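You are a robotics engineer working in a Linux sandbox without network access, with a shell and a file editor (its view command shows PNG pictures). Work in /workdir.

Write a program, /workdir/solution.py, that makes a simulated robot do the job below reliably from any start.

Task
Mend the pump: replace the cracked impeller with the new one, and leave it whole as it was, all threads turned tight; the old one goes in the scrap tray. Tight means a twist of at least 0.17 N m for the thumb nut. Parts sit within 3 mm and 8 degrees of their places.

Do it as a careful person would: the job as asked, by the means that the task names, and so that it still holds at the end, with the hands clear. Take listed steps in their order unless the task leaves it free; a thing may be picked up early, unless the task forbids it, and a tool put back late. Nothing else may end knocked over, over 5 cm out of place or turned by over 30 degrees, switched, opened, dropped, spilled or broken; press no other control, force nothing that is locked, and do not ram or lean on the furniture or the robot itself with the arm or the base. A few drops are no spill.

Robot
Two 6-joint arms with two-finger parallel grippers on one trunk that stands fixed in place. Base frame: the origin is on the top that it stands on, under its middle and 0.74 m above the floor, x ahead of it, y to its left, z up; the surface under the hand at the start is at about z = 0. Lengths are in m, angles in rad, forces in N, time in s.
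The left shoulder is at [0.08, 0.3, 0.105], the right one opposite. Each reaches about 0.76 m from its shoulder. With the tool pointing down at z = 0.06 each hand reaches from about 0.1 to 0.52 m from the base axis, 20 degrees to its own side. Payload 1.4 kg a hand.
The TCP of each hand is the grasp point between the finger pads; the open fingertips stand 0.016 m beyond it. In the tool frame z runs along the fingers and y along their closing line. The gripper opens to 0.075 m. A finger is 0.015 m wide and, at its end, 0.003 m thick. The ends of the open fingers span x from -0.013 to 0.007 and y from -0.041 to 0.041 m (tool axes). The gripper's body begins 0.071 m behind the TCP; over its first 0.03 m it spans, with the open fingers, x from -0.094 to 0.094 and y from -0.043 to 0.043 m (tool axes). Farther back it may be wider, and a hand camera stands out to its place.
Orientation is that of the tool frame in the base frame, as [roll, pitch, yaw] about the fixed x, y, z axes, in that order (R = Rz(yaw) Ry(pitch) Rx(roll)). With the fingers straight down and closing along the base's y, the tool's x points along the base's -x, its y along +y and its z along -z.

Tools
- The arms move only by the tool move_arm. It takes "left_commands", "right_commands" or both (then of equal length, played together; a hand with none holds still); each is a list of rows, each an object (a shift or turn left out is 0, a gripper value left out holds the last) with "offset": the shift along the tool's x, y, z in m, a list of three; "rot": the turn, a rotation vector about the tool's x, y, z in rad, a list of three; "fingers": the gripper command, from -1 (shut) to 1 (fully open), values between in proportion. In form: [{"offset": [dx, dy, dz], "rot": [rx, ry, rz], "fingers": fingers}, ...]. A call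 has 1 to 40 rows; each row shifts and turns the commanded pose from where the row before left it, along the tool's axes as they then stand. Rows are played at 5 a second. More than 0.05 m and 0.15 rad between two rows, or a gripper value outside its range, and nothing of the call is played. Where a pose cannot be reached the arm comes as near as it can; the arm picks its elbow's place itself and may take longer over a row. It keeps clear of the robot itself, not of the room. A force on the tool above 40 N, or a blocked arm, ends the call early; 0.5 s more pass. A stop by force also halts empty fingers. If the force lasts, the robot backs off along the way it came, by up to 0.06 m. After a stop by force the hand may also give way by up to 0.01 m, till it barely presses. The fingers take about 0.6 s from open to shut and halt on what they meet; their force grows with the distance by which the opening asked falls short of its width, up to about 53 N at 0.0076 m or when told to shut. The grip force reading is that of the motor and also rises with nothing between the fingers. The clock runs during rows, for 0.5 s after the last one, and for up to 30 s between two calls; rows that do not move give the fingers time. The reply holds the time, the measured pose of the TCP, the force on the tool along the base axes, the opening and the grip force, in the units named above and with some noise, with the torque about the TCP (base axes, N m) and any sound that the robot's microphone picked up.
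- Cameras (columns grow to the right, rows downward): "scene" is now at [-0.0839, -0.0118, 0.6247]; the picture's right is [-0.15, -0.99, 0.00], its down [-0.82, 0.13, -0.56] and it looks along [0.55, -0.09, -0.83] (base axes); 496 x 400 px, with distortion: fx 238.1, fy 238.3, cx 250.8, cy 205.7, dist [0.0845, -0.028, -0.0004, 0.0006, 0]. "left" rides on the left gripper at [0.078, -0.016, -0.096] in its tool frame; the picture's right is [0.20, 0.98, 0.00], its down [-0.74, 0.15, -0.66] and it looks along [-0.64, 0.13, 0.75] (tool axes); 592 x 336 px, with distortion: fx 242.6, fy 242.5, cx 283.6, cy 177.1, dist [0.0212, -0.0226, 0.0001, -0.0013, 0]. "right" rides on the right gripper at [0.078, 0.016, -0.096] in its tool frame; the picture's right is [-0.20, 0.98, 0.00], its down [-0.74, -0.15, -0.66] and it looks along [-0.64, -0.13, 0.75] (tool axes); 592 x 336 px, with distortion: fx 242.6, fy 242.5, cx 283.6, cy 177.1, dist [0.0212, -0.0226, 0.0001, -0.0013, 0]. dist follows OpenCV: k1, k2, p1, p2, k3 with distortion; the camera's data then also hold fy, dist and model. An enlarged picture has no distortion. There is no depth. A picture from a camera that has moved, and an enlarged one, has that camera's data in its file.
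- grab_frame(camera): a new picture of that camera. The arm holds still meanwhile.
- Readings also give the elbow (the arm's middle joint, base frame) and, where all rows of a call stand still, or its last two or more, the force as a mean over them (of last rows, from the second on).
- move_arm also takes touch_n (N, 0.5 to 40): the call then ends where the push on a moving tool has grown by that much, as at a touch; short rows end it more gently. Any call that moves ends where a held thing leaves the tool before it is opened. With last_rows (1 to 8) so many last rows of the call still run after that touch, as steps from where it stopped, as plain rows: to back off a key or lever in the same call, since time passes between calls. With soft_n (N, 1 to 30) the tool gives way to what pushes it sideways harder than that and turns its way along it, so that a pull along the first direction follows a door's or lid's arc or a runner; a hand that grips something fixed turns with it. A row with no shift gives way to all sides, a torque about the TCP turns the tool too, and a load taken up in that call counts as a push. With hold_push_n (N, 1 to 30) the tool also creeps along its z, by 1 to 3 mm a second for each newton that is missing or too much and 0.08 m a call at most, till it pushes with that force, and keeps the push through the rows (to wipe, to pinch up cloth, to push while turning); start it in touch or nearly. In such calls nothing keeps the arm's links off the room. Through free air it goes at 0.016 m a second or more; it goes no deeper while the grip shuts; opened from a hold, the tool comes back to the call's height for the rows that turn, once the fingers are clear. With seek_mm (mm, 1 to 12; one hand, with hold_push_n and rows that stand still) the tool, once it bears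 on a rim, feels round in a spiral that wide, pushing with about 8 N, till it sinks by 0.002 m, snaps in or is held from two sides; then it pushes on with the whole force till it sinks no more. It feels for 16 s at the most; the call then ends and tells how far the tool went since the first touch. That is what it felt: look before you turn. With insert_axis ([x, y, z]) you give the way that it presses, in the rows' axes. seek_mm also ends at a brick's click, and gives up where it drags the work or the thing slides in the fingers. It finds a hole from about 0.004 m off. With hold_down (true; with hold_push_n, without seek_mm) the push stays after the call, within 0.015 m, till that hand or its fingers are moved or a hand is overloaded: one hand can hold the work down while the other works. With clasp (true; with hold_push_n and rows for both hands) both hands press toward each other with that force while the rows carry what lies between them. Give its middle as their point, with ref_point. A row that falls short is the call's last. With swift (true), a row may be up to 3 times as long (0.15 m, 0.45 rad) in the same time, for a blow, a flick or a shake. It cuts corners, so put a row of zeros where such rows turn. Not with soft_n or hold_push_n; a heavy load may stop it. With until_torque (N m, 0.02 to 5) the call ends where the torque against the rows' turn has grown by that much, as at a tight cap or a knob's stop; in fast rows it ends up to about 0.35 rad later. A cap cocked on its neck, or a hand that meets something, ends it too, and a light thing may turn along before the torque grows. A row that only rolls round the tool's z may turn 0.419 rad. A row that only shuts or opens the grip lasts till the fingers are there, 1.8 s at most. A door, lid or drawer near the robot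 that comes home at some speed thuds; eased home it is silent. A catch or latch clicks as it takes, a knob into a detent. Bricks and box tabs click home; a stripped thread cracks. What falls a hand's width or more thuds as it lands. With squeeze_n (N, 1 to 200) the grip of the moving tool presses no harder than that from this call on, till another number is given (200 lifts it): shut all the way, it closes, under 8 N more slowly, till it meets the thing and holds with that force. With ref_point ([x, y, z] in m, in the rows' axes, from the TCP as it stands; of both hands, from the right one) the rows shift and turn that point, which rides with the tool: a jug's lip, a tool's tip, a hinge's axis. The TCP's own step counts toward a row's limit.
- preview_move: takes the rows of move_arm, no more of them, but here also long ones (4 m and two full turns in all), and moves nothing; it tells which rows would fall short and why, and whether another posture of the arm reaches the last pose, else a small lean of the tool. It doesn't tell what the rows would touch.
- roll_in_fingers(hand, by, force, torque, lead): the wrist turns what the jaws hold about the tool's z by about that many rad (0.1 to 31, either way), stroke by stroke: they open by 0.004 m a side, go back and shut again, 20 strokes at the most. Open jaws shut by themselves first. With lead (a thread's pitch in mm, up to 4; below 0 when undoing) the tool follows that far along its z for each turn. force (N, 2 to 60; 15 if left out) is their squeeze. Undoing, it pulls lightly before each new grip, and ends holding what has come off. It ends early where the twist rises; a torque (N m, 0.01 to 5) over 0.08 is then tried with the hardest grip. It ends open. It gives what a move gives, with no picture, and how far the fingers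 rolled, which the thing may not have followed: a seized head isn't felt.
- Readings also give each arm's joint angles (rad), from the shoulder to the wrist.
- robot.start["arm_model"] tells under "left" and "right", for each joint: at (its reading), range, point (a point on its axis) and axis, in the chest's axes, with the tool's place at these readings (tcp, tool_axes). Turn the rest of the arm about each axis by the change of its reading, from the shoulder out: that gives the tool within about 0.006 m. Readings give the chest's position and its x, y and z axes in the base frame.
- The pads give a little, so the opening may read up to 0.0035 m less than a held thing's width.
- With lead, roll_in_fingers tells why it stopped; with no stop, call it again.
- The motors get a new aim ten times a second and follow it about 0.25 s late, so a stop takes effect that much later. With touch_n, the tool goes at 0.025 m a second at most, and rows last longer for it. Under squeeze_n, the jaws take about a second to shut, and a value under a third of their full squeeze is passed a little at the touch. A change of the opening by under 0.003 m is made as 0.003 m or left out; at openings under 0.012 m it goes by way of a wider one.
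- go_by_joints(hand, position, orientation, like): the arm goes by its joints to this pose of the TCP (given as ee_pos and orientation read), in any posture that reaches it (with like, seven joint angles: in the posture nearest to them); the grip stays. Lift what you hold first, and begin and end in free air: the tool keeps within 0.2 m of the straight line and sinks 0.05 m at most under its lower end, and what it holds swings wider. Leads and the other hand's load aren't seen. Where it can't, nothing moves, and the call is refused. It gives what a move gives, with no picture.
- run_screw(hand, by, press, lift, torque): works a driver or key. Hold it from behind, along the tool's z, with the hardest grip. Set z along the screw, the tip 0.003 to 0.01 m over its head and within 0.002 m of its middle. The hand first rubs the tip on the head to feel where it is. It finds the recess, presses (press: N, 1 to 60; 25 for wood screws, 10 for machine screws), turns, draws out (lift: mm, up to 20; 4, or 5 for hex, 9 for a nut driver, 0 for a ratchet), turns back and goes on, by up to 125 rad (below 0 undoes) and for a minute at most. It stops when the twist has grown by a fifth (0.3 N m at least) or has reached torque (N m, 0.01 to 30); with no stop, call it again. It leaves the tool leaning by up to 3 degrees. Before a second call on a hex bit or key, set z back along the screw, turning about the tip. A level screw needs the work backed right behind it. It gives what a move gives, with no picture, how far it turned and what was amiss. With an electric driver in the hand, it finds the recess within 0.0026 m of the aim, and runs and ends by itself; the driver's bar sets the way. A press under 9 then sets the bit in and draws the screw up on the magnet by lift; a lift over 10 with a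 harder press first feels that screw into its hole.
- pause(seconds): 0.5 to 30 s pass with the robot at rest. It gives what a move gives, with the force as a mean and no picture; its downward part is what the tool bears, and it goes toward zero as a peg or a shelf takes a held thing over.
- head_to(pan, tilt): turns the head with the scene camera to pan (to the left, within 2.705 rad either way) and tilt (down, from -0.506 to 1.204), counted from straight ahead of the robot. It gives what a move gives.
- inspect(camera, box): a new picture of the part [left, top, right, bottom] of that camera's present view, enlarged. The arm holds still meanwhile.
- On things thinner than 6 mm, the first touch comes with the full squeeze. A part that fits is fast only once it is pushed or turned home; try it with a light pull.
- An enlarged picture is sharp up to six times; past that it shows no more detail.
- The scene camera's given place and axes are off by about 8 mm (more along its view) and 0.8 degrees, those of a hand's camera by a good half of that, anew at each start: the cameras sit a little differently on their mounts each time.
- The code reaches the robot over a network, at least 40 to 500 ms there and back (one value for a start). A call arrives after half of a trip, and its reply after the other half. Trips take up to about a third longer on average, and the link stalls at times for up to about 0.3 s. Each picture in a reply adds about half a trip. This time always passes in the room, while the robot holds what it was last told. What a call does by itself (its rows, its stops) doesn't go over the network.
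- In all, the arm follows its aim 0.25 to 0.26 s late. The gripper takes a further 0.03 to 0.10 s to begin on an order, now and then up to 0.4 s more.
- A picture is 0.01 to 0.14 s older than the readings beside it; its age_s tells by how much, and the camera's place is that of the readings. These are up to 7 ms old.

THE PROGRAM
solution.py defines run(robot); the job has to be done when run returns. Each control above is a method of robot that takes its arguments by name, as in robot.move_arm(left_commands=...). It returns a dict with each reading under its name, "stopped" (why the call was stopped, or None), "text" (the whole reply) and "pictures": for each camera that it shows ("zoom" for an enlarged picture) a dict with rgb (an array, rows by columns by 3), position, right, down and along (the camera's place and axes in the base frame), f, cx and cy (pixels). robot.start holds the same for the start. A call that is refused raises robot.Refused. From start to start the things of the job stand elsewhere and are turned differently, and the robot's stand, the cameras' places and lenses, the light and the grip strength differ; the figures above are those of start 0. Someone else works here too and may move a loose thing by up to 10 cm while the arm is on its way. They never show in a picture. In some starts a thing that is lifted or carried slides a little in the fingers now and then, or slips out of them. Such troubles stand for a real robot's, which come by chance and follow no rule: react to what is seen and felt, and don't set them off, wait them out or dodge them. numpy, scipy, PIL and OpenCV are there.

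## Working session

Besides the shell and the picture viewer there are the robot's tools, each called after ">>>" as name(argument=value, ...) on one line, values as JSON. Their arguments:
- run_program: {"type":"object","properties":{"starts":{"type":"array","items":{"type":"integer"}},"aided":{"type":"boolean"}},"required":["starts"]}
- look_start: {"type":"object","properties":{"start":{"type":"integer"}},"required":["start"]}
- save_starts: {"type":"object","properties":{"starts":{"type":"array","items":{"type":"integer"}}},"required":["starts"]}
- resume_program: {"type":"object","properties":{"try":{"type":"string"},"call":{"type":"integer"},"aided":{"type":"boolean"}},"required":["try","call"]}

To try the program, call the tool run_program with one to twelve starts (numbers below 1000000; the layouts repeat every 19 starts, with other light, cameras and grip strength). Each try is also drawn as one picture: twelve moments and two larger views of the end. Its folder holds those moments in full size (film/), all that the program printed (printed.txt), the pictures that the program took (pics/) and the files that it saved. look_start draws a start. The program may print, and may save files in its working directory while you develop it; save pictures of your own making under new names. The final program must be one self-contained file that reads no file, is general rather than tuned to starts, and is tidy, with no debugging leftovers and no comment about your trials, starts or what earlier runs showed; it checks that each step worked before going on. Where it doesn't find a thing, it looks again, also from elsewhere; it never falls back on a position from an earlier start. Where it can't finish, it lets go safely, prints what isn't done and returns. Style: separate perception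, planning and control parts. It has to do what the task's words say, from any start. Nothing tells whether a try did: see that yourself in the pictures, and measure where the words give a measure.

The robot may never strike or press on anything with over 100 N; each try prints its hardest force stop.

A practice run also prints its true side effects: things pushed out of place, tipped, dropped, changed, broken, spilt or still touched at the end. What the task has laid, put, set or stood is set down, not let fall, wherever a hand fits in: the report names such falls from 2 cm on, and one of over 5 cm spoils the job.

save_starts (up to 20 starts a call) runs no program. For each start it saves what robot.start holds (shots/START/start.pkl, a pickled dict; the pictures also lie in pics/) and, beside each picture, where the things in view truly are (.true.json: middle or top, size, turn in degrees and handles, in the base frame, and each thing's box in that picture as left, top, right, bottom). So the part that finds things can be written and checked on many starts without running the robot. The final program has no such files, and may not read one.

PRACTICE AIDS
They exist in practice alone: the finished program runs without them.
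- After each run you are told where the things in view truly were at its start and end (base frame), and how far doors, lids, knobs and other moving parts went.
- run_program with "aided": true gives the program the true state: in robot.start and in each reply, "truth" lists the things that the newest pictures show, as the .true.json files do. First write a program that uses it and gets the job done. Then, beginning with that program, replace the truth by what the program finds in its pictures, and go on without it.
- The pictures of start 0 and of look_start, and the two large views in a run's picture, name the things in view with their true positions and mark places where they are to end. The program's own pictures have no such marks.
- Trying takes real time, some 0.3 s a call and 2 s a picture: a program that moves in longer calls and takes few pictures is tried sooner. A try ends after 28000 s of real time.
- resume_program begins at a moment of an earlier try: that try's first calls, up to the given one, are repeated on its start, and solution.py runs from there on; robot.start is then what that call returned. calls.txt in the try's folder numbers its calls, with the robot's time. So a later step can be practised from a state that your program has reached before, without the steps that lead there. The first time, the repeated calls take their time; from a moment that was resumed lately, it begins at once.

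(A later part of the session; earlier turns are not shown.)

```bash
cd /workdir && cat src/1_geometry.py src/2_perception.py
```

```text
"""Mend the pump: swap its cracked impeller for the new one and close it up tight again.

Perception fits edge models of the parts to the pictures. Planning chooses arms, grasps, resting
places and routes. Control drives the soft arms by their joints and calibrates them on the pump.
The job at the end strings the steps together and checks each of them.
"""
import copy
import itertools

import cv2
import numpy as np
from scipy.spatial.transform import Rotation

UP = np.array([0.0, 0.0, 1.0])


class Trouble(Exception):
    """A step could not be done."""


class Dropped(Trouble):
    """The held part has left the fingers."""


# ======================================================================================
# Geometry
# ======================================================================================

def pose(position=(0, 0, 0), rotation=None):
    T = np.eye(4)
    T[:3, 3] = position
    if rotation is not None:
        T[:3, :3] = rotation
    return T


def turn(vector):
    return Rotation.from_rotvec(vector).as_matrix()


def placed(x, y, z=0.0, yaw=0.0):
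    """The pose of an upright thing."""
    return pose((x, y, z), turn(yaw * UP))


def inverse(T):
    return pose(-T[:3, :3].T @ T[:3, 3], T[:3, :3].T)


def apply(T, points):
    return np.asarray(points) @ T[:3, :3].T + T[:3, 3]


def raised(T, height):
    return pose(height * UP) @ T


def gap(A, B):
    """The shift and the turn from pose A to pose B, in the outer frame."""
    return np.r_[B[:3, 3] - A[:3, 3], Rotation.from_matrix(B[:3, :3] @ A[:3, :3].T).as_rotvec()]


def unit(vectors):
    return vectors / np.maximum(np.linalg.norm(vectors, axis=-1, keepdims=True), 1e-12)


def wrap(angle, period=2 * np.pi):
    return (angle + period / 2) % period - period / 2


def heading(vector):
    return np.arctan2(vector[1], vector[0])


def lean(T):
    """The angle between a frame's z and the vertical."""
    return np.arccos(np.clip(T[2, 2], -1, 1))


def levelled(T):
    """The pose turned upright about its own origin by the shortest way."""
    return pose(T[:3, 3], turn(unit(np.cross(T[:3, 2], UP)) * lean(T)) @ T[:3, :3])


def ring(radius, z, count=24, centre=(0, 0)):
    angles = (np.arange(count) + 0.5) * 2 * np.pi / count
    return np.c_[centre[0] + radius * np.cos(angles), centre[1] + radius * np.sin(angles), np.full(count, z)]


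def drum(radius, bottom, top, count=24, centre=(0, 0)):
    return np.vstack([ring(radius, z, count, centre) for z in (bottom, top)])


def pointing_down(position, yaw):
    """The tool pose with the fingers down and the hand's camera looking along yaw."""
    return pose(position, turn(yaw * UP) @ np.diag([-1.0, 1.0, -1.0]))


def tool_yaw(T):
    return heading(-T[:3, 0])


# ======================================================================================
# Perception: pictures and the fitting of edge models
# ======================================================================================

# Contrast of an edge (inside less outside) in the channels brightness, yellowness and redness.
LIGHT, YELLOW, RED = np.eye(3)
EITHER = np.zeros(3)
# When an edge shows: always, on the side facing the camera, on the other side, on the outline
# of the whole shape, or on that outline where the line of sight grazes an upright wall.
ALWAYS, NEAR, FAR, OUTLINE, GRAZING = range(5)


def channels(rgb, blur):
    r, g, b = np.moveaxis(np.log(cv2.GaussianBlur(rgb.astype(np.float32), (0, 0), blur) + 14), 2, 0)
    return np.dstack([(r + g + b) / 3, 0.45 * r + 0.55 * g - b, 2 * (r - g)]).astype(np.float32)


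class View:
    """A picture without distortion, and where its camera stood."""

    def __init__(self, picture):
        self.rgb, self.f = picture["rgb"], picture["f"]
        self.centre = np.array([picture["cx"], picture["cy"]])
        if "dist" in picture:
            ideal = np.array([[self.f, 0, self.centre[0]], [0, self.f, self.centre[1]], [0, 0, 1]])
            lens = ideal.copy()
            lens[1, 1] = picture["fy"]
            self.rgb = cv2.undistort(self.rgb, lens, np.array(picture["dist"], float), None, ideal)
        axes = np.c_[picture["right"], picture["down"], picture["along"]]
        self.pose = pose(picture["position"], Rotation.from_matrix(axes).as_matrix())
        self.size = np.array(self.rgb.shape[1::-1])
        self.channels = channels(self.rgb, 0.8)
        self.covered = self.blank()

    def blank(self):
        return np.zeros(self.rgb.shape[:2], np.uint8)

    def pixels(self, points):
        """Where points in the camera's frame appear."""
        return self.centre + self.f * points[..., :2] / np.maximum(points[..., 2:], 1e-3)

    def project(self, points):
        """Where points in the base frame appear."""
        return self.pixels(apply(inverse(self.pose), points))

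    def on_level(self, pixels, z):
        """The points at height z that appear at these pixels."""
        flat = (np.asarray(pixels, float) - self.centre) / self.f
        rays = np.concatenate([flat, np.ones(flat.shape[:-1] + (1,))], -1) @ self.pose[:3, :3].T
        return self.pose[:3, 3] + rays * (z - self.pose[2, 3]) / np.minimum(rays[..., 2:], -1e-3)

    def paint(self, solids):
        """The mask of convex solids, each given by its corners in the camera's frame."""
        mask = self.blank()
        for corners in solids:
            spots = np.round(np.clip(self.pixels(corners), -8000, 8000) * 8).astype(np.int32)
            cv2.fillConvexPoly(mask, cv2.convexHull(spots), 1, cv2.LINE_8, 3)
        return mask

    def covering(self, solids, margin=0.0012):
        """This view with the parts left out that lie behind solids given in the base frame."""
        width = 2 * int(margin * self.f / 0.13 + 1.5) + 1
        mask = self.paint([apply(inverse(self.pose), corners) for corners in solids])
        view = copy.copy(self)
        view.covered = self.covered | cv2.dilate(mask, cv2.getStructuringElement(cv2.MORPH_ELLIPSE, (width, width)))
        return view

    def sample(self, image, pixels):
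        spots = np.clip(np.round(pixels).astype(int), 0, self.size - 1)
        return image[spots[..., 1], spots[..., 0]]


EDGE = np.dtype([("at", float, 3), ("along", float, 3), ("out", float, 3), ("sign", float, 3),
                 ("shows", int), ("weight", float)])


def edges(points, along, out, sign, shows, weight):
    made = np.zeros(len(points), EDGE)
    for name, value in zip(EDGE.names, (points, along, out, sign, shows, weight)):
        made[name] = value
    return made


def rim(radius, z, count, sign=EITHER, shows=ALWAYS, weight=1.0, centre=(0, 0)):
    out = ring(1, 0, count)
    return edges(ring(radius, z, count, centre), np.cross(UP, out), out, sign, shows, weight)


def line(start, end, out, count, sign=EITHER, shows=ALWAYS, weight=1.0):
    span = np.subtract(end, start)
    return edges(start + np.outer((np.arange(count) + 0.5) / count, span), unit(span), out, sign, shows, weight)


class Shape:
    """Edge points of a thing, the upright posts that can hide them and the solids of its outline."""

    def __init__(self, edge_lists=(), posts=(), solids=()):
        self.edges = np.concatenate(list(edge_lists) + [np.zeros(0, EDGE)])
        self.posts, self.solids = list(posts), list(solids)

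    def __add__(self, other):
        return Shape([self.edges, other.edges], self.posts + other.posts, self.solids + other.solids)

    def mapped(self, matrix=np.eye(3), shift=np.zeros(3)):
        """The shape turned about its z or squashed, and then shifted."""
        moved = self.edges.copy()
        moved["at"] = moved["at"] @ matrix.T + shift
        moved["along"] = unit(moved["along"] @ matrix.T)
        moved["out"] = unit(moved["out"] @ np.linalg.inv(matrix))
        posts = [(*(matrix[:2, :2] @ (x, y) + shift[:2]), bottom + shift[2], top + shift[2], radius)
                 for x, y, bottom, top, radius in self.posts]
        return Shape([moved], posts, [corners @ matrix.T + shift for corners in self.solids])

    def behind_posts(self, eye):
        points = self.edges["at"]
        sight = eye - points
        hidden = np.zeros(len(points), bool)
        for x, y, bottom, top, radius in self.posts:
            enter, leave = np.sort([(z - points[:, 2]) / sight[:, 2] for z in (bottom, top)], axis=0).clip(0, 1)
            aside = points[:, :2] - (x, y)
            nearest = -(aside * sight[:, :2]).sum(1) / ((sight[:, :2] ** 2).sum(1) + 1e-12)
            miss = aside + np.clip(nearest, enter, leave)[:, None] * sight[:, :2]
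            hidden |= (leave > enter + 0.004) & (np.linalg.norm(miss, axis=1) < radius)
        return hidden

    def seen(self, view, T):
        """The edges that show at pose T in the camera's frame, their pixels and outward normals."""
        points, shows = self.edges["at"], self.edges["shows"]
        eye = inverse(T)[:3, 3]
        sight = unit(eye - points)
        facing = (sight * self.edges["out"]).sum(1)
        inner = apply(T, points)
        pixels = view.pixels(inner)
        along, out = (view.pixels(apply(T, points + 1e-4 * self.edges[key])) - pixels for key in ("along", "out"))
        normals = unit(np.c_[along[:, 1], -along[:, 0]])
        normals *= np.where((normals * out).sum(1) < 0, -1, 1)[:, None]
        good = (inner[:, 2] > 0.02) & np.all((pixels > 3) & (pixels < view.size - 4), axis=1)
        good &= ~self.behind_posts(eye) & (view.sample(view.covered, pixels) == 0)
        good &= ((shows != NEAR) | (facing > 0.08)) & ((shows != FAR) | (facing < 0.08))
        good &= (shows != GRAZING) | (np.abs(facing) < 0.2 * np.linalg.norm(sight[:, :2], axis=1))
        if self.solids:
            body = view.paint([apply(T, corners) for corners in self.solids])
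            good &= (shows < OUTLINE) | (view.sample(body, pixels + 1.8 * normals) == 0)
        return self.edges[good], pixels[good], normals[good]


def nearest_edges(view, pixels, normals, signs, reach):
    """How far along each normal the picture's matching edge lies, and how clear it is (0 to 1)."""
    steps = np.arange(-reach - 1, reach + 1.01, 0.5)
    sideways = np.c_[-normals[:, 1], normals[:, 0]]
    profile = 0
    for side in (-1, 0, 1):
        spots = ((pixels + side * sideways)[:, None] + steps[:, None] * normals[:, None]).astype(np.float32)
        profile += cv2.remap(view.channels, spots[..., 0], spots[..., 1], cv2.INTER_LINEAR,
                             borderMode=cv2.BORDER_REPLICATE) / 3
    contrast, steps = profile[:, :-4] - profile[:, 4:], steps[2:-2]
    strength = np.where(signs.any(1)[:, None], np.maximum((contrast * signs[:, None]).sum(2), 0),
                        np.linalg.norm(contrast, axis=2))
    peaks = (strength[:, 1:-1] >= strength[:, :-2]) & (strength[:, 1:-1] > strength[:, 2:])
    merit = peaks * np.minimum(strength[:, 1:-1], 0.25) * np.exp(-(steps[1:-1] / reach) ** 2)
    best = merit.argmax(1) + 1
    before, peak, after = (strength[np.arange(len(pixels)), best + k] for k in (-1, 0, 1))
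    between = np.clip(0.5 * (before - after) / np.minimum(before - 2 * peak + after, -1e-6), -1, 1)
    return steps[best] + 0.5 * between, (merit.max(1) > 0) * np.clip((peak - 0.03) / 0.1, 0, 1)


def squashing(axis, ratio):
    return np.eye(3) + (ratio - 1) * np.outer(axis, axis)


class Fit:
    """A shape's pose in the base frame, and the share of its edges that the picture bears out."""

    def __init__(self, T, support, count=0):
        self.pose, self.support, self.count = T, support, count


def refine(view, shape, start, prior, spread, reach, squash):
    """Pulls a pose in the camera's frame onto the picture's edges by robust least squares."""
    axis, expected = squash or (UP, 1.0)
    stiffness = np.diag(1 / np.square(np.r_[spread, 0.03 if squash else 1e-6]))
    T, ratio = start, expected
    for reach in np.maximum(reach * np.array([1, 0.65, 0.4, 0.25, 0]), 2):
        shown, pixels, normals = shape.mapped(squashing(axis, ratio)).seen(view, T)
        if len(shown) < 12:
            return Fit(view.pose @ prior, 0.0)
        offsets, clarity = nearest_edges(view, pixels, normals, shown["sign"], reach)
        targets = pixels + offsets[:, None] * normals
        rigid = shown["at"] @ squashing(axis, 1 / ratio)
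        for _ in range(4):
            points = rigid @ squashing(axis, ratio)
            inner = apply(T, points)
            misses = ((targets - view.pixels(inner)) * normals).sum(1)
            slope = np.c_[normals, -(normals * inner[:, :2]).sum(1) / inner[:, 2]] * (view.f / inner[:, 2:]) @ T[:3, :3]
            J = np.c_[slope, np.cross(points, slope), (slope @ axis) * (rigid @ axis)]
            weights = clarity * shown["weight"] / (1 + (4 * misses / reach) ** 2)
            home = np.r_[gap(np.eye(4), inverse(T) @ prior), expected - ratio]
            step = np.linalg.solve(J.T @ (weights[:, None] * J) + stiffness, J.T @ (weights * misses) + stiffness @ home)
            T, ratio = T @ pose(step[:3], turn(step[3:6])), ratio + step[6]
    agreeing = shown["weight"] * clarity * (np.abs(misses) < 1)
    return Fit(view.pose @ T, agreeing.sum() / shown["weight"].sum(), len(shown))


def coarse_poses(view, shape, prior, span, depths, yaws):
    """Tries shifts across the view, along it and turns about the part's axis; gives the best few."""
    middle = apply(prior, shape.edges["at"].mean(0))
    scale = view.f / max(middle[2], 0.02)
    stride = max(1.5, span * scale / 16)
    soft = channels(view.rgb, 0.6 * stride)
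    slopes = np.dstack([cv2.Sobel(soft, cv2.CV_32F, dx, 1 - dx) * stride / 4 for dx in (1, 0)])
    slopes[view.covered > 0] = slopes[[0, -1]] = slopes[:, [0, -1]] = 0
    strides = round(span * scale / stride)
    shifts = stride * np.array(list(itertools.product(range(-strides, strides + 1), repeat=2)))
    found = []
    for yaw, depth in itertools.product(yaws, depths):
        T = pose(unit(middle) * depth) @ prior @ placed(0, 0, 0, yaw)
        shown, pixels, normals = shape.seen(view, T)
        if len(shown) < 12:
            continue
        sampled = view.sample(slopes, pixels + shifts[:, None])
        across = -sampled[..., :3] * normals[:, :1] - sampled[..., 3:] * normals[:, 1:]
        along = sampled[..., :3] * normals[:, 1:] - sampled[..., 3:] * normals[:, :1]
        match = np.where(shown["sign"].any(1), (across * shown["sign"]).sum(2), np.linalg.norm(across, axis=2))
        merit = np.clip((match - np.linalg.norm(along, axis=2)) / 0.15, 0, 1) @ shown["weight"] / shown["weight"].sum()
        found.append((merit.max(), pose(np.r_[shifts[merit.argmax()] * (middle[2] + depth) / view.f, 0]) @ T))
    return [T for _, T in sorted(found, key=lambda entry: -entry[0])[:3]], stride


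def locate(view, shape, guess, span=0.005, depth=0.0, yaws=(0.0,), spread=(0.01, 0.01, 0.01, 0.1, 0.1, 0.1), squash=None):
    """Finds a shape within span of a guessed pose; spread says how far each freedom may stray.

    squash is (axis, ratio) for a soft part that a grip has flattened by about that ratio."""
    prior = inverse(view.pose) @ guess
    depths = np.linspace(-depth, depth, 2 * int(np.ceil(depth / max(0.003, span / 5))) + 1)
    flattened = shape.mapped(squashing(*squash)) if squash else shape
    starts, stride = coarse_poses(view, flattened, prior, span, depths, yaws)
    fits = [refine(view, shape, T, prior, spread, max(6, 2.5 * stride), squash) for T in starts]
    return max(fits + [Fit(guess, 0.0)], key=lambda fit: fit.support)


# ======================================================================================
# Perception: the shapes of the parts, each with its origin under its axis
# ======================================================================================

STUDS = [0.041 * np.array([np.cos(angle), np.sin(angle), 0]) for angle in np.radians([0, 120, 240])]
BOARD_HALF, BOARD_TOP = np.array([0.062, 0.085]), 0.015
SEAT, FLANGE, SHAFT_TIP, STUD_TIP = 0.050, 0.072, 0.074, 0.0875
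COVER_TOP = FLANGE + 0.004
TRAY_HALF, TRAY_FLOOR, TRAY_TOP = np.array([0.055, 0.05]), 0.004, 0.028


def board_shape():
    (x, y), lists = BOARD_HALF, []
    for side in (1, -1):
        lists += [rim(0.0041, 0.0162, 14, -YELLOW, centre=(side * 0.05, end * 0.073)) for end in (1, -1)]
        lists.append(line((side * x, -0.078, BOARD_TOP), (side * x, 0.078, BOARD_TOP), (side, 0, 0), 24, YELLOW, FAR, 0.5))
        lists.append(line((-0.056, side * y, BOARD_TOP), (0.056, side * y, BOARD_TOP), (0, side, 0), 18, YELLOW, FAR, 0.5))
    hoses = [(0, side * along, 0.038, 0.06, 0.013) for side in (1, -1) for along in (0.05, 0.062, 0.074)]
    return Shape(lists, [(0, 0, 0.06, 0.0708, 0.0495), (0, 0, BOARD_TOP, 0.06, 0.036)] + hoses)


def flange_shape():
    return Shape([rim(0.03427, FLANGE, 80, -LIGHT), rim(0.032, FLANGE, 80, LIGHT),
                  rim(0.04994, 0.0712, 100, YELLOW, FAR, 0.5)])


def stud_shape(foot):
    return Shape([rim(0.00292, 0.0869, 12, -YELLOW, FAR), rim(0.003, foot, 12, -YELLOW, NEAR)],
                 [(0, 0, foot + 0.001, 0.0859, 0.0022)])


def cover_shape():
    lists = [rim(0.05, 0.004, 100, YELLOW, FAR), rim(0.05, 0.004, 100, EITHER, NEAR, 0.4),
             rim(0.0151, 0.004, 30, EITHER, NEAR, 0.5), rim(0.0129, 0.006, 36, -LIGHT, NEAR),
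             rim(0.0129, 0.0226, 36, LIGHT, NEAR)]
    return Shape(lists, [(0, 0, 0.006, 0.0226, 0.0127), (0, 0, -0.004, 0.0036, 0.0497)])


def holes_shape():
    return Shape([rim(0.0035, 0.004, 18, -YELLOW, centre=stud) for stud in STUDS])


def nut_shape(sign):
    return Shape([rim(0.0106, 0.016, 44, sign), rim(0.0032, 0.016, 20)],
                 [(0, 0, 0.005, 0.0155, 0.012), (0, 0, 0, 0.005, 0.008)])


def stem_shape():
    return Shape([rim(0.0082, 0.038, 40, EITHER, FAR), rim(0.0078, 0.0205, 30, EITHER, NEAR)],
                 [(0, 0, 0.021, 0.0375, 0.0072)])


def vanes_shape():
    foot, top, bead, tip = 0.001, 0.0201, 0.00207, (0.0258, 0)
    lists = [rim(bead, z, 8, -YELLOW, OUTLINE, centre=tip) for z in (foot, top)]
    lists += [line((0.013, side * 0.00243, z), (0.023, side * 0.00157, z), (0, side, 0), 6, -YELLOW, OUTLINE)
              for side in (1, -1) for z in (foot, top)]
    lists += [line((*at[:2], foot), (*at[:2], top), out, 6, -YELLOW, GRAZING)
              for at, out in zip(ring(bead, 0, 16, tip), ring(1, 0, 16))]
    blade = np.array([(x, side * y, z) for x, y in ((0.011, 0.0026), (0.025, 0.0014)) for side in (1, -1) for z in (foot, top)])
    vane = Shape(lists, solids=[blade, drum(bead, foot, top, 12, tip)])
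    hub = Shape([rim(0.0124, z, 40, -YELLOW, OUTLINE) for z in (foot, 0.0205)],
                solids=[drum(0.0124, foot, 0.0205), drum(0.008, 0.0205, 0.0385)])
    return sum((vane.mapped(turn(k * np.pi / 3 * UP)) for k in range(6)), hub)


def finger_shape(opening, eye):
    """The edges of both fingers in the tool's frame, for a camera at eye."""
    lists = []
    for side in (1, -1):
        y = side * opening / 2
        if side * (y - eye[1]) > 0.008:
            lists.append(line((0.005, y + side * 1e-4, 0.016), (-0.004, y + side * 1e-4, 0.016), UP, 12, -LIGHT))
            lists.append(line((-0.00846, y + side * 1e-4, 0.013), (-0.03104, y + side * 1e-4, -0.02), (-1, 0, 1), 30, -LIGHT))
        for (y0, z0), (y1, z1), count in (((0.00287, 0.0132), (0.00662, -0.0078), 20), ((0.0085, -0.0147), (0.01488, -0.03), 12)):
            lists.append(line((0.007, y + side * y0, z0), (0.007, y + side * y1, z1), (0, side, 0), count, -LIGHT))
        lists.append(line((0.006, y + side * 0.0008, 0.016), (0.006, y + side * 0.0018, 0.016), UP, 4, -LIGHT))
    return Shape(lists)


def finger_solids(opening):
    """The fingers and the slide behind them as convex solids in the tool's frame."""
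    solids = [np.array(list(itertools.product((0.01, -0.094), (-0.06, 0.06), (-0.052, -0.068))))]
    for side in (1, -1):
        cuts = [[(x, side * (opening / 2 + y), z) for x in (0.007, -0.0064 - 0.684 * (0.016 - z)) for y in (0, thickness)]
                for z, thickness in ((0.016, 0.0024), (-0.012, 0.0074), (-0.052, 0.024))]
        solids += [np.array(lower + upper) for lower, upper in zip(cuts, cuts[1:])]
    return solids
```

```bash
cd /workdir && cat src/3_planning.py src/4_control.py
```

```text
# ======================================================================================
# Planning: kinematics, obstacles, grasps and routes
# ======================================================================================

SHOULDER, WRIST_PITCH = 1, 3
MOST_ROLL = 2.05  # how far the tool may turn either way from pointing away from its arm's foot


class Chain:
    """The kinematics of one arm."""

    def __init__(self, model, chest):
        self.joints = [i for i, axis in enumerate(model["axis"]) if np.linalg.norm(axis) > 0.5]
        self.rest, points, axes, limits = (np.array(model[key], float)[self.joints] for key in ("at", "point", "axis", "range"))
        self.points, self.axes = points, unit(axes)
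        self.low, self.high = limits.T
        self.tip = pose(model["tcp"], Rotation.from_matrix(np.array(model["tool_axes"]).T).as_matrix())
        self.root = chest

    def corrected(self, shift, offsets):
        """The same arm with its foot shifted and constant offsets on its joints."""
        chain = copy.copy(self)
        chain.root, chain.rest = shift @ self.root, self.rest - offsets
        return chain

    def carrying(self, grip):
        """The same arm ending in a part that sits at this pose in the tool's frame."""
        chain = copy.copy(self)
        chain.tip = self.tip @ grip
        return chain

    @property
    def foot(self):
        return apply(self.root, self.points[0])

    def pose_and_jacobian(self, q):
        T, axes, points = self.root, [], []
        for axis, point, R in zip(self.axes, self.points, turn(self.axes * (q - self.rest)[:, None])):
            axes.append(T[:3, :3] @ axis)
            points.append(apply(T, point))
            T = T @ pose(point - R @ point, R)
        T = T @ self.tip
        return T, np.r_[np.cross(axes, T[:3, 3] - points).T, np.transpose(axes)]

    def pose(self, q):
        return self.pose_and_jacobian(q)[0]

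    def solve(self, goal, seed, margin=0.02):
        """Joint angles for a pose. At a joint's limit the place is kept and the tool leans."""
        weights = np.array([1, 1, 1, 0.02, 0.02, 0.02])
        low, high = self.low + margin, self.high - margin
        q = np.clip(seed, low, high)
        for _ in range(25):
            T, J = self.pose_and_jacobian(q)
            J, miss, free = J * weights[:, None], gap(T, goal) * weights, np.ones(6)
            for _ in range(2):
                A = J * free
                step = np.linalg.solve(A.T @ A + 1e-7 * np.eye(6), A.T @ miss)
                free = free * ~(((q <= low) & (step < 0)) | ((q >= high) & (step > 0)))
                if free.all():
                    break
            q = np.clip(q + step * min(1, 0.4 / (np.abs(step).max() + 1e-12)), low, high)
            if np.abs(step).max() < 1e-4:
                break
        return q

    def follow(self, poses, seed):
        path = [seed]
        for T in poses:
            path.append(self.solve(T, path[-1]))
        return np.array(path[1:])

    def tool_at(self, position, roll):
        """The tool pointing down at a position, turned by roll from facing away from the foot."""
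        return pointing_down(position, heading(position - self.foot) + roll)

    def roll_of(self, T):
        return wrap(tool_yaw(T) - heading(T[:3, 3] - self.foot))

    def sweep(self, start, end, pace=0.04, turn_pace=0.35):
        """Tool poses along a straight line, the roll changing evenly; the last is the end itself."""
        first, last = self.roll_of(start), self.roll_of(end)
        way = end[:3, 3] - start[:3, 3]
        count = int(np.ceil(max(np.linalg.norm(way) / pace, abs(last - first) / turn_pace, 1e-3)))
        shares = np.arange(1, count) / count
        return [self.tool_at(start[:3, 3] + share * way, first + share * (last - first)) for share in shares] + [end]


class Block:
    """A box about a pose, its sides rounded out by a radius: a drum where the box has no width."""

    def __init__(self, T, half, radius=0.0):
        self.inward, self.half, self.radius = inverse(T), np.array(half), radius

    @classmethod
    def standing(cls, T, height, half=(0, 0), radius=0.0):
        return cls(T @ pose(height / 2 * UP), (*half, height / 2), radius)

    def distance(self, points):
        beyond = np.abs(apply(self.inward, points)) - self.half
        aside = np.linalg.norm(beyond[..., :2].clip(0), axis=-1) + beyond[..., :2].max(-1).clip(None, 0) - self.radius
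        return np.hypot(aside.clip(0), beyond[..., 2].clip(0)) + np.maximum(aside, beyond[..., 2]).clip(None, 0)


def clearance(points, blocks):
    return min([block.distance(points).min() for block in blocks] + [1.0])


def hand_points(opening):
    """Points over the fingers, the gripper's body and its camera, in the tool's frame."""
    points = []
    for z in np.linspace(0.016, -0.068, 8):
        depth = 0.016 - z
        thickness = 0.0024 + 0.18 * depth + 0.2 * max(depth - 0.028, 0)
        across = np.linspace(0.007, -0.0064 - 0.684 * depth, 3)
        points += [(x, side * (opening / 2 + y), z) for x in across for side in (1, -1) for y in (0, thickness)]
    points += itertools.product(np.linspace(-0.094, 0.105, 11), np.linspace(-0.043, 0.043, 5), (-0.071, -0.11))
    points += itertools.product((-0.094, 0.0), (-0.05, 0.05), (-0.15, -0.2))
    return np.array(points)


def lean_needed(chain, T):
    """How far the tool must depart from a pose to get there, in rad; a missed place counts heavily."""
    miss = gap(chain.pose(chain.solve(T, ready_angles(chain, T), margin=0.04)), T)
    return np.linalg.norm(miss[3:]) + 50 * np.linalg.norm(miss[:3])


def ready_angles(chain, T):
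    """A seed for solving: the arm's starting posture, swung and rolled toward a pose."""
    q = (chain.low + chain.high) / 2
    q[1:5] = 0.44, 1.3, 1.4, 1.565
    q[0] = heading(T[:3, 3] - chain.foot) * np.sign(chain.axes[0, 2])
    q[5] = chain.roll_of(T) * np.sign(chain.axes[5, 2])
    return q


def grasp_cost(chain, T, rise, points, blocks):
    """How bad it is to work at a tool pose and rise from it: out of reach, or close to things."""
    room = min(clearance(apply(raised(T, height), points), blocks) for height in (0, rise))
    unreached = lean_needed(chain, T) + 0.3 * lean_needed(chain, raised(T, rise))
    return 100 * unreached + 200 * max(0.02 - room, 0) ** 2 / 0.02 + 1000 * max(0.004 - room, 0) + 10 * (abs(chain.roll_of(T)) > MOST_ROLL + 0.01)


def best_grasp(chain, position, rise, points, blocks, extra=lambda T: 0.0):
    """The best tool pose pointing down at a position, and its cost."""
    choices = [chain.tool_at(position, roll) for roll in np.linspace(-1.9, 1.9, 21)]
    costs = [grasp_cost(chain, T, rise, points, blocks) + extra(T) + 0.05 * abs(chain.roll_of(T)) for T in choices]
    return choices[np.argmin(costs)], min(costs)


def stroke_range(chain, position, rise, points, blocks):
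    """The widest span of roll over which the tool can stand upright at a position and a little above."""
    rolls = np.linspace(-MOST_ROLL, MOST_ROLL, 29)
    poses = [chain.tool_at(position, roll) for roll in rolls]
    good = [lean_needed(chain, raised(T, rise)) < 0.02 and clearance(apply(T, points), blocks) > 0.008 for T in poses]
    spans = [list(span) for ok, span in itertools.groupby(range(len(rolls)), good.__getitem__) if ok]
    widest = max(spans, key=len, default=[0])
    return rolls[widest[0]], rolls[widest[-1]]


def route(chain, q, goal, points, blocks, margin=0.014):
    """Legs of tool poses that rise, cross over the blocks as low as is safe, and come down on the goal."""
    start = chain.pose(q)
    lowest = max(start[2, 3], goal[2, 3])
    best = None
    for height, bow in itertools.product(lowest + np.arange(0, 0.16, 0.008), (0, 0.05, 0.1)):
        first, last = (chain.tool_at(np.r_[T[:2, 3], height], chain.roll_of(T)) for T in (start, goal))
        middle = (first[:3, 3] + last[:3, 3]) / 2 - (bow, 0, 0)
        middle = chain.tool_at(middle, (chain.roll_of(first) + chain.roll_of(last)) / 2)
        corners = [first, middle, last] if bow else [first, last]
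        fine = [T for A, B in zip(corners, corners[1:]) for T in chain.sweep(A, B, 0.01, 0.12)]
        room = clearance(np.array([apply(T, points) for T in [first] + fine]), blocks)
        merit = min(room, margin) - 0.02 * bow - 0.03 * (height - lowest)
        if best is None or merit > best[0]:
            best = merit, corners
        if room >= margin and not bow:
            break
    corners = [start] + [T for T in best[1] if min(np.linalg.norm(T[:3, 3] - end[:3, 3]) for end in (start, goal)) > 0.003] + [goal]
    return [chain.sweep(A, B, 0.03, 0.3) for A, B in zip(corners, corners[1:])]


# ======================================================================================
# Control: one soft arm with its gripper and camera
# ======================================================================================

STIFFNESS = np.array([80, 80, 80, 10, 10, 10.0])                   # N m per rad of lag
STICKING = np.array([0.008, 0.016, 0.013, 0.009, 0.010, 0.011])    # lag at which a joint breaks loose
SLIDING = np.array([0.005, 0.010, 0.007, 0.005, 0.007, 0.007])     # lag while it slides
SCATTER = np.array([0.003, 0.0035, 0.004, 0.0035, 0.0025, 0.003])  # how far a small step strays
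JOINT_SETS = [np.array(chosen) for chosen in itertools.product((False, True), repeat=6) if any(chosen)]
WIDEST = 0.075


class Arm:
    """Commands are kept as joint angles, so the lag behind them tells the load on each joint."""

    def __init__(self, robot, side):
        start = robot.start
        self.robot, self.side = robot, side
        self.motors = Chain(start["arm_model"][side], pose(start["chest position"], np.transpose(start["chest axes"])))
        self.chain = self.motors
        self.errors = np.zeros(9)
        self.doubt = np.diag(np.square([0.04] * 6 + [0.01, 0.01, 0.02]))
        self.read(start)
        self.home, self.command, self.holds = self.pose, None, None
        self.lens = View(start["pictures"][side])
        self.mount = self.given_mount = inverse(self.pose) @ self.lens.pose

    @property
    def pose(self):
        return self.chain.pose(self.q)

    @property
    def lag(self):
        return self.command - self.q

    def read(self, reply):
        def reading(name):
            return reply[f"{self.side}_{name}"]
        T = pose(reading("ee_pos"), Rotation.from_euler("xyz", reading("orientation")).as_matrix())
        self.q = self.motors.solve(T, np.array(reading("joint angles"))[self.motors.joints], margin=-0.1)
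        self.opening = reading("opening")

    def resync(self):
        """Makes the command known by sending the arm to where it stands."""
        q = np.clip(self.q, self.motors.low + 0.005, self.motors.high - 0.005)
        T = self.motors.pose(q)
        try:
            self.read(self.robot.go_by_joints(hand=self.side, position=T[:3, 3].tolist(),
                                              orientation=Rotation.from_matrix(T[:3, :3]).as_euler("xyz").tolist()))
        except self.robot.Refused:
            pass
        self.command = q

    def play(self, steps, rest=1, **options):
        """Plays joint commands and, given as plain numbers, openings of the fingers."""
        if self.command is None:
            self.resync()
        rows, swift = [], False
        for step in steps:
            if np.isscalar(step):
                rows.append({"fingers": float(np.clip(2 * step / WIDEST - 1, -1, 1))})
                continue
            step = np.clip(step, self.motors.low + 0.004, self.motors.high - 0.004)
            size = gap(self.motors.pose(self.command), self.motors.pose(step))
            pieces = int(max(np.linalg.norm(size[:3]) / 0.12, np.linalg.norm(size[3:]) / 0.44)) + 1
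            swift |= np.linalg.norm(size[:3]) > 0.048 or np.linalg.norm(size[3:]) > 0.145
            for q in np.linspace(self.command, step, pieces + 1)[1:]:
                move = inverse(self.motors.pose(self.command)) @ self.motors.pose(q)
                rows.append({"offset": move[:3, 3].tolist(), "rot": Rotation.from_matrix(move[:3, :3]).as_rotvec().tolist()})
                self.command = q
        rows += [{} for _ in range(rest)]
        stopped = None
        while rows and not stopped:
            reply = self.robot.move_arm(**{f"{self.side}_commands": rows[:40]}, swift=bool(swift), **options)
            self.read(reply)
            rows, stopped = rows[40:], reply["stopped"]
        if stopped:
            self.resync()
        if self.holds and self.opening < self.holds.least_width:
            part, self.holds = self.holds, None
            raise Dropped(f"the {part.name} slipped out of the fingers")
        return not stopped

    def led(self, path, start=None):
        """Commands that run ahead of a joint path by as much as friction makes the joints trail."""
        way, commands = np.zeros(6), []
        for before, q in zip([self.q if start is None else start, *path], path):
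            way = np.clip(way + (q - before) / 0.004, -1, 1)
            commands.append(q + way * SLIDING)
        return commands

    def straining(self, chain, force=0.0, twist=0.0):
        """The lag at which the joints exert an upward force and a twist about the vertical."""
        return chain.pose_and_jacobian(self.q)[1].T @ (0, 0, force, 0, 0, twist) / STIFFNESS

    def glide(self, *legs, opening=None):
        """Moves through legs of tool poses, with a short halt at each corner."""
        poses = [T for leg in legs for T in leg + leg[-1:]]
        return self.play([opening] * (opening is not None) + self.led(self.chain.follow(poses, self.q)), rest=0)

    def move(self, goal, pace=0.008, opening=None):
        return self.glide(self.chain.sweep(self.pose, goal, pace, 0.2), opening=opening)

    def settle(self, chain, goal, tolerance, tries=10):
        """Nudges as few joints as it takes until the chain's end is within tolerance of the goal."""
        for attempt in range(tries + 1):
            T, J = chain.pose_and_jacobian(self.q)
            miss, J = gap(T, goal) / tolerance, J / np.array(tolerance)[:, None]
            if max(np.hypot(*miss[:2]), *np.abs(miss[2:])) < 1:
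                return True
            if attempt == tries:
                return False
            options = []
            for chosen in JOINT_SETS:
                step = np.zeros(6)
                step[chosen] = np.linalg.lstsq(J[:, chosen], miss, rcond=None)[0]
                options.append((np.square(miss - J @ step).sum() + 0.6 * np.square(J * SCATTER * chosen).sum(), step))
            step = min(options, key=lambda option: option[0])[1]
            kick = np.sign(step) * np.maximum(np.abs(step) + SLIDING, 1.1 * STICKING)
            self.play([self.q + kick, self.q + step + np.sign(step) * SLIDING])

    def dip(self, chain, depth, force):
        """Lowers the chain's end by the shoulder alone, so that no other joint strays, and leans on it."""
        lever = chain.pose_and_jacobian(self.q)[1][2, SHOULDER]
        shoulder = np.eye(6)[SHOULDER]
        angle = -depth / lever - np.sign(lever) * SLIDING[SHOULDER] - force * lever / STIFFNESS[SHOULDER]
        self.play([self.q + shoulder * angle * share for share in np.linspace(0, 1, 6)])

    def slide(self, chain, goal, most_force, step=0.004):
        """Pushes or pulls the chain's end straight to the goal, harder while it is held back."""
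        way, force = np.sign(goal[2, 3] - chain.pose(self.q)[2, 3]), 0.0
        for _ in range(40):
            left = way * (goal[2, 3] - chain.pose(self.q)[2, 3])
            if left < 0.001 or force > most_force:
                break
            aim = chain.solve(raised(goal, -way * max(left - step, 0)), self.q)
            command = self.led([aim])[0] + self.straining(chain, way * force)
            self.play(list(np.linspace(self.command, command, 3)[1:]))
            gain = left - way * (goal[2, 3] - chain.pose(self.q)[2, 3])
            force = max(force + (3 if gain < 0.3 * min(step, left) else -1.5 if gain > 1.2 * step else 0), 0)
        self.relax()
        return left < 0.001

    def relax(self):
        self.play([self.q], rest=0)

    def shut(self, squeeze):
        self.play([self.q, 0.0], rest=0, squeeze_n=squeeze)

    def let_go(self, opening):
        self.holds = None
        self.play([self.q, opening], rest=0)

    # ---- the hand's camera

    def look(self, points=None):
        """A picture from the hand, enlarged on the given points, with the fingers left out."""
        if points is None:
            reply = self.robot.grab_frame(camera=self.side)
        else:
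            self.lens.pose = self.pose @ self.mount
            reply = self.robot.inspect(camera=self.side, box=frame_around(self.lens, points))
        view = View(next(iter(reply["pictures"].values())))
        self.q = self.motors.solve(view.pose @ inverse(self.given_mount), self.q, margin=-0.1)
        view.pose = self.pose @ self.mount
        return view

    def past_fingers(self, view):
        return view.covering([apply(self.pose, corners) for corners in finger_solids(self.opening)])

    def find_camera(self):
        """Finds where the camera truly sits on the hand, from the outline of the open fingers."""
        view = self.look(apply(self.pose, list(itertools.product((-0.03, 0.02), (-0.058, 0.058), (-0.01, 0.02)))))
        shape = finger_shape(self.opening, self.mount[:3, 3])
        fit = locate(view, shape, self.pose, span=0.012, depth=0.016, spread=(0.01,) * 3 + (0.007,) * 3)
        if fit.support > 0.5:
            self.mount = inverse(fit.pose) @ view.pose
        return fit.support > 0.5

    def correct(self, true_pose):
        """Learns the joints' offsets and the foot's place from a sighting of the tool's true pose."""
        def foot_shift():
            return placed(*self.errors[6:8], 0, self.errors[8])
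        T, J = self.motors.corrected(foot_shift(), self.errors[:6]).pose_and_jacobian(self.q)
        H = np.c_[J, np.eye(6)[:, :2], np.r_[np.cross(UP, T[:3, 3]), UP]]
        noise = 0.005 ** 2 * J @ J.T + np.diag(np.square([0.0005] * 3 + [0.005] * 3))
        self.doubt[:6, :6] += 0.002 ** 2 * np.eye(6)
        gain = self.doubt @ H.T @ np.linalg.inv(H @ self.doubt @ H.T + noise)
        self.errors = self.errors + gain @ gap(T, true_pose)
        self.doubt = self.doubt - gain @ H @ self.doubt
        offsets = self.motors.corrected(foot_shift(), 0).solve(true_pose, self.q + self.errors[:6], margin=-0.5) - self.q
        self.chain = self.motors.corrected(foot_shift(), offsets)


def frame_around(view, points):
    """The box of a camera's picture that holds the points."""
    pixels = view.project(points)
    low = np.clip(pixels.min(0), 0, view.size - 30)
    high = np.clip(pixels.max(0), low + 30, view.size)
    return [int(value) for value in (*low, *high)]
```

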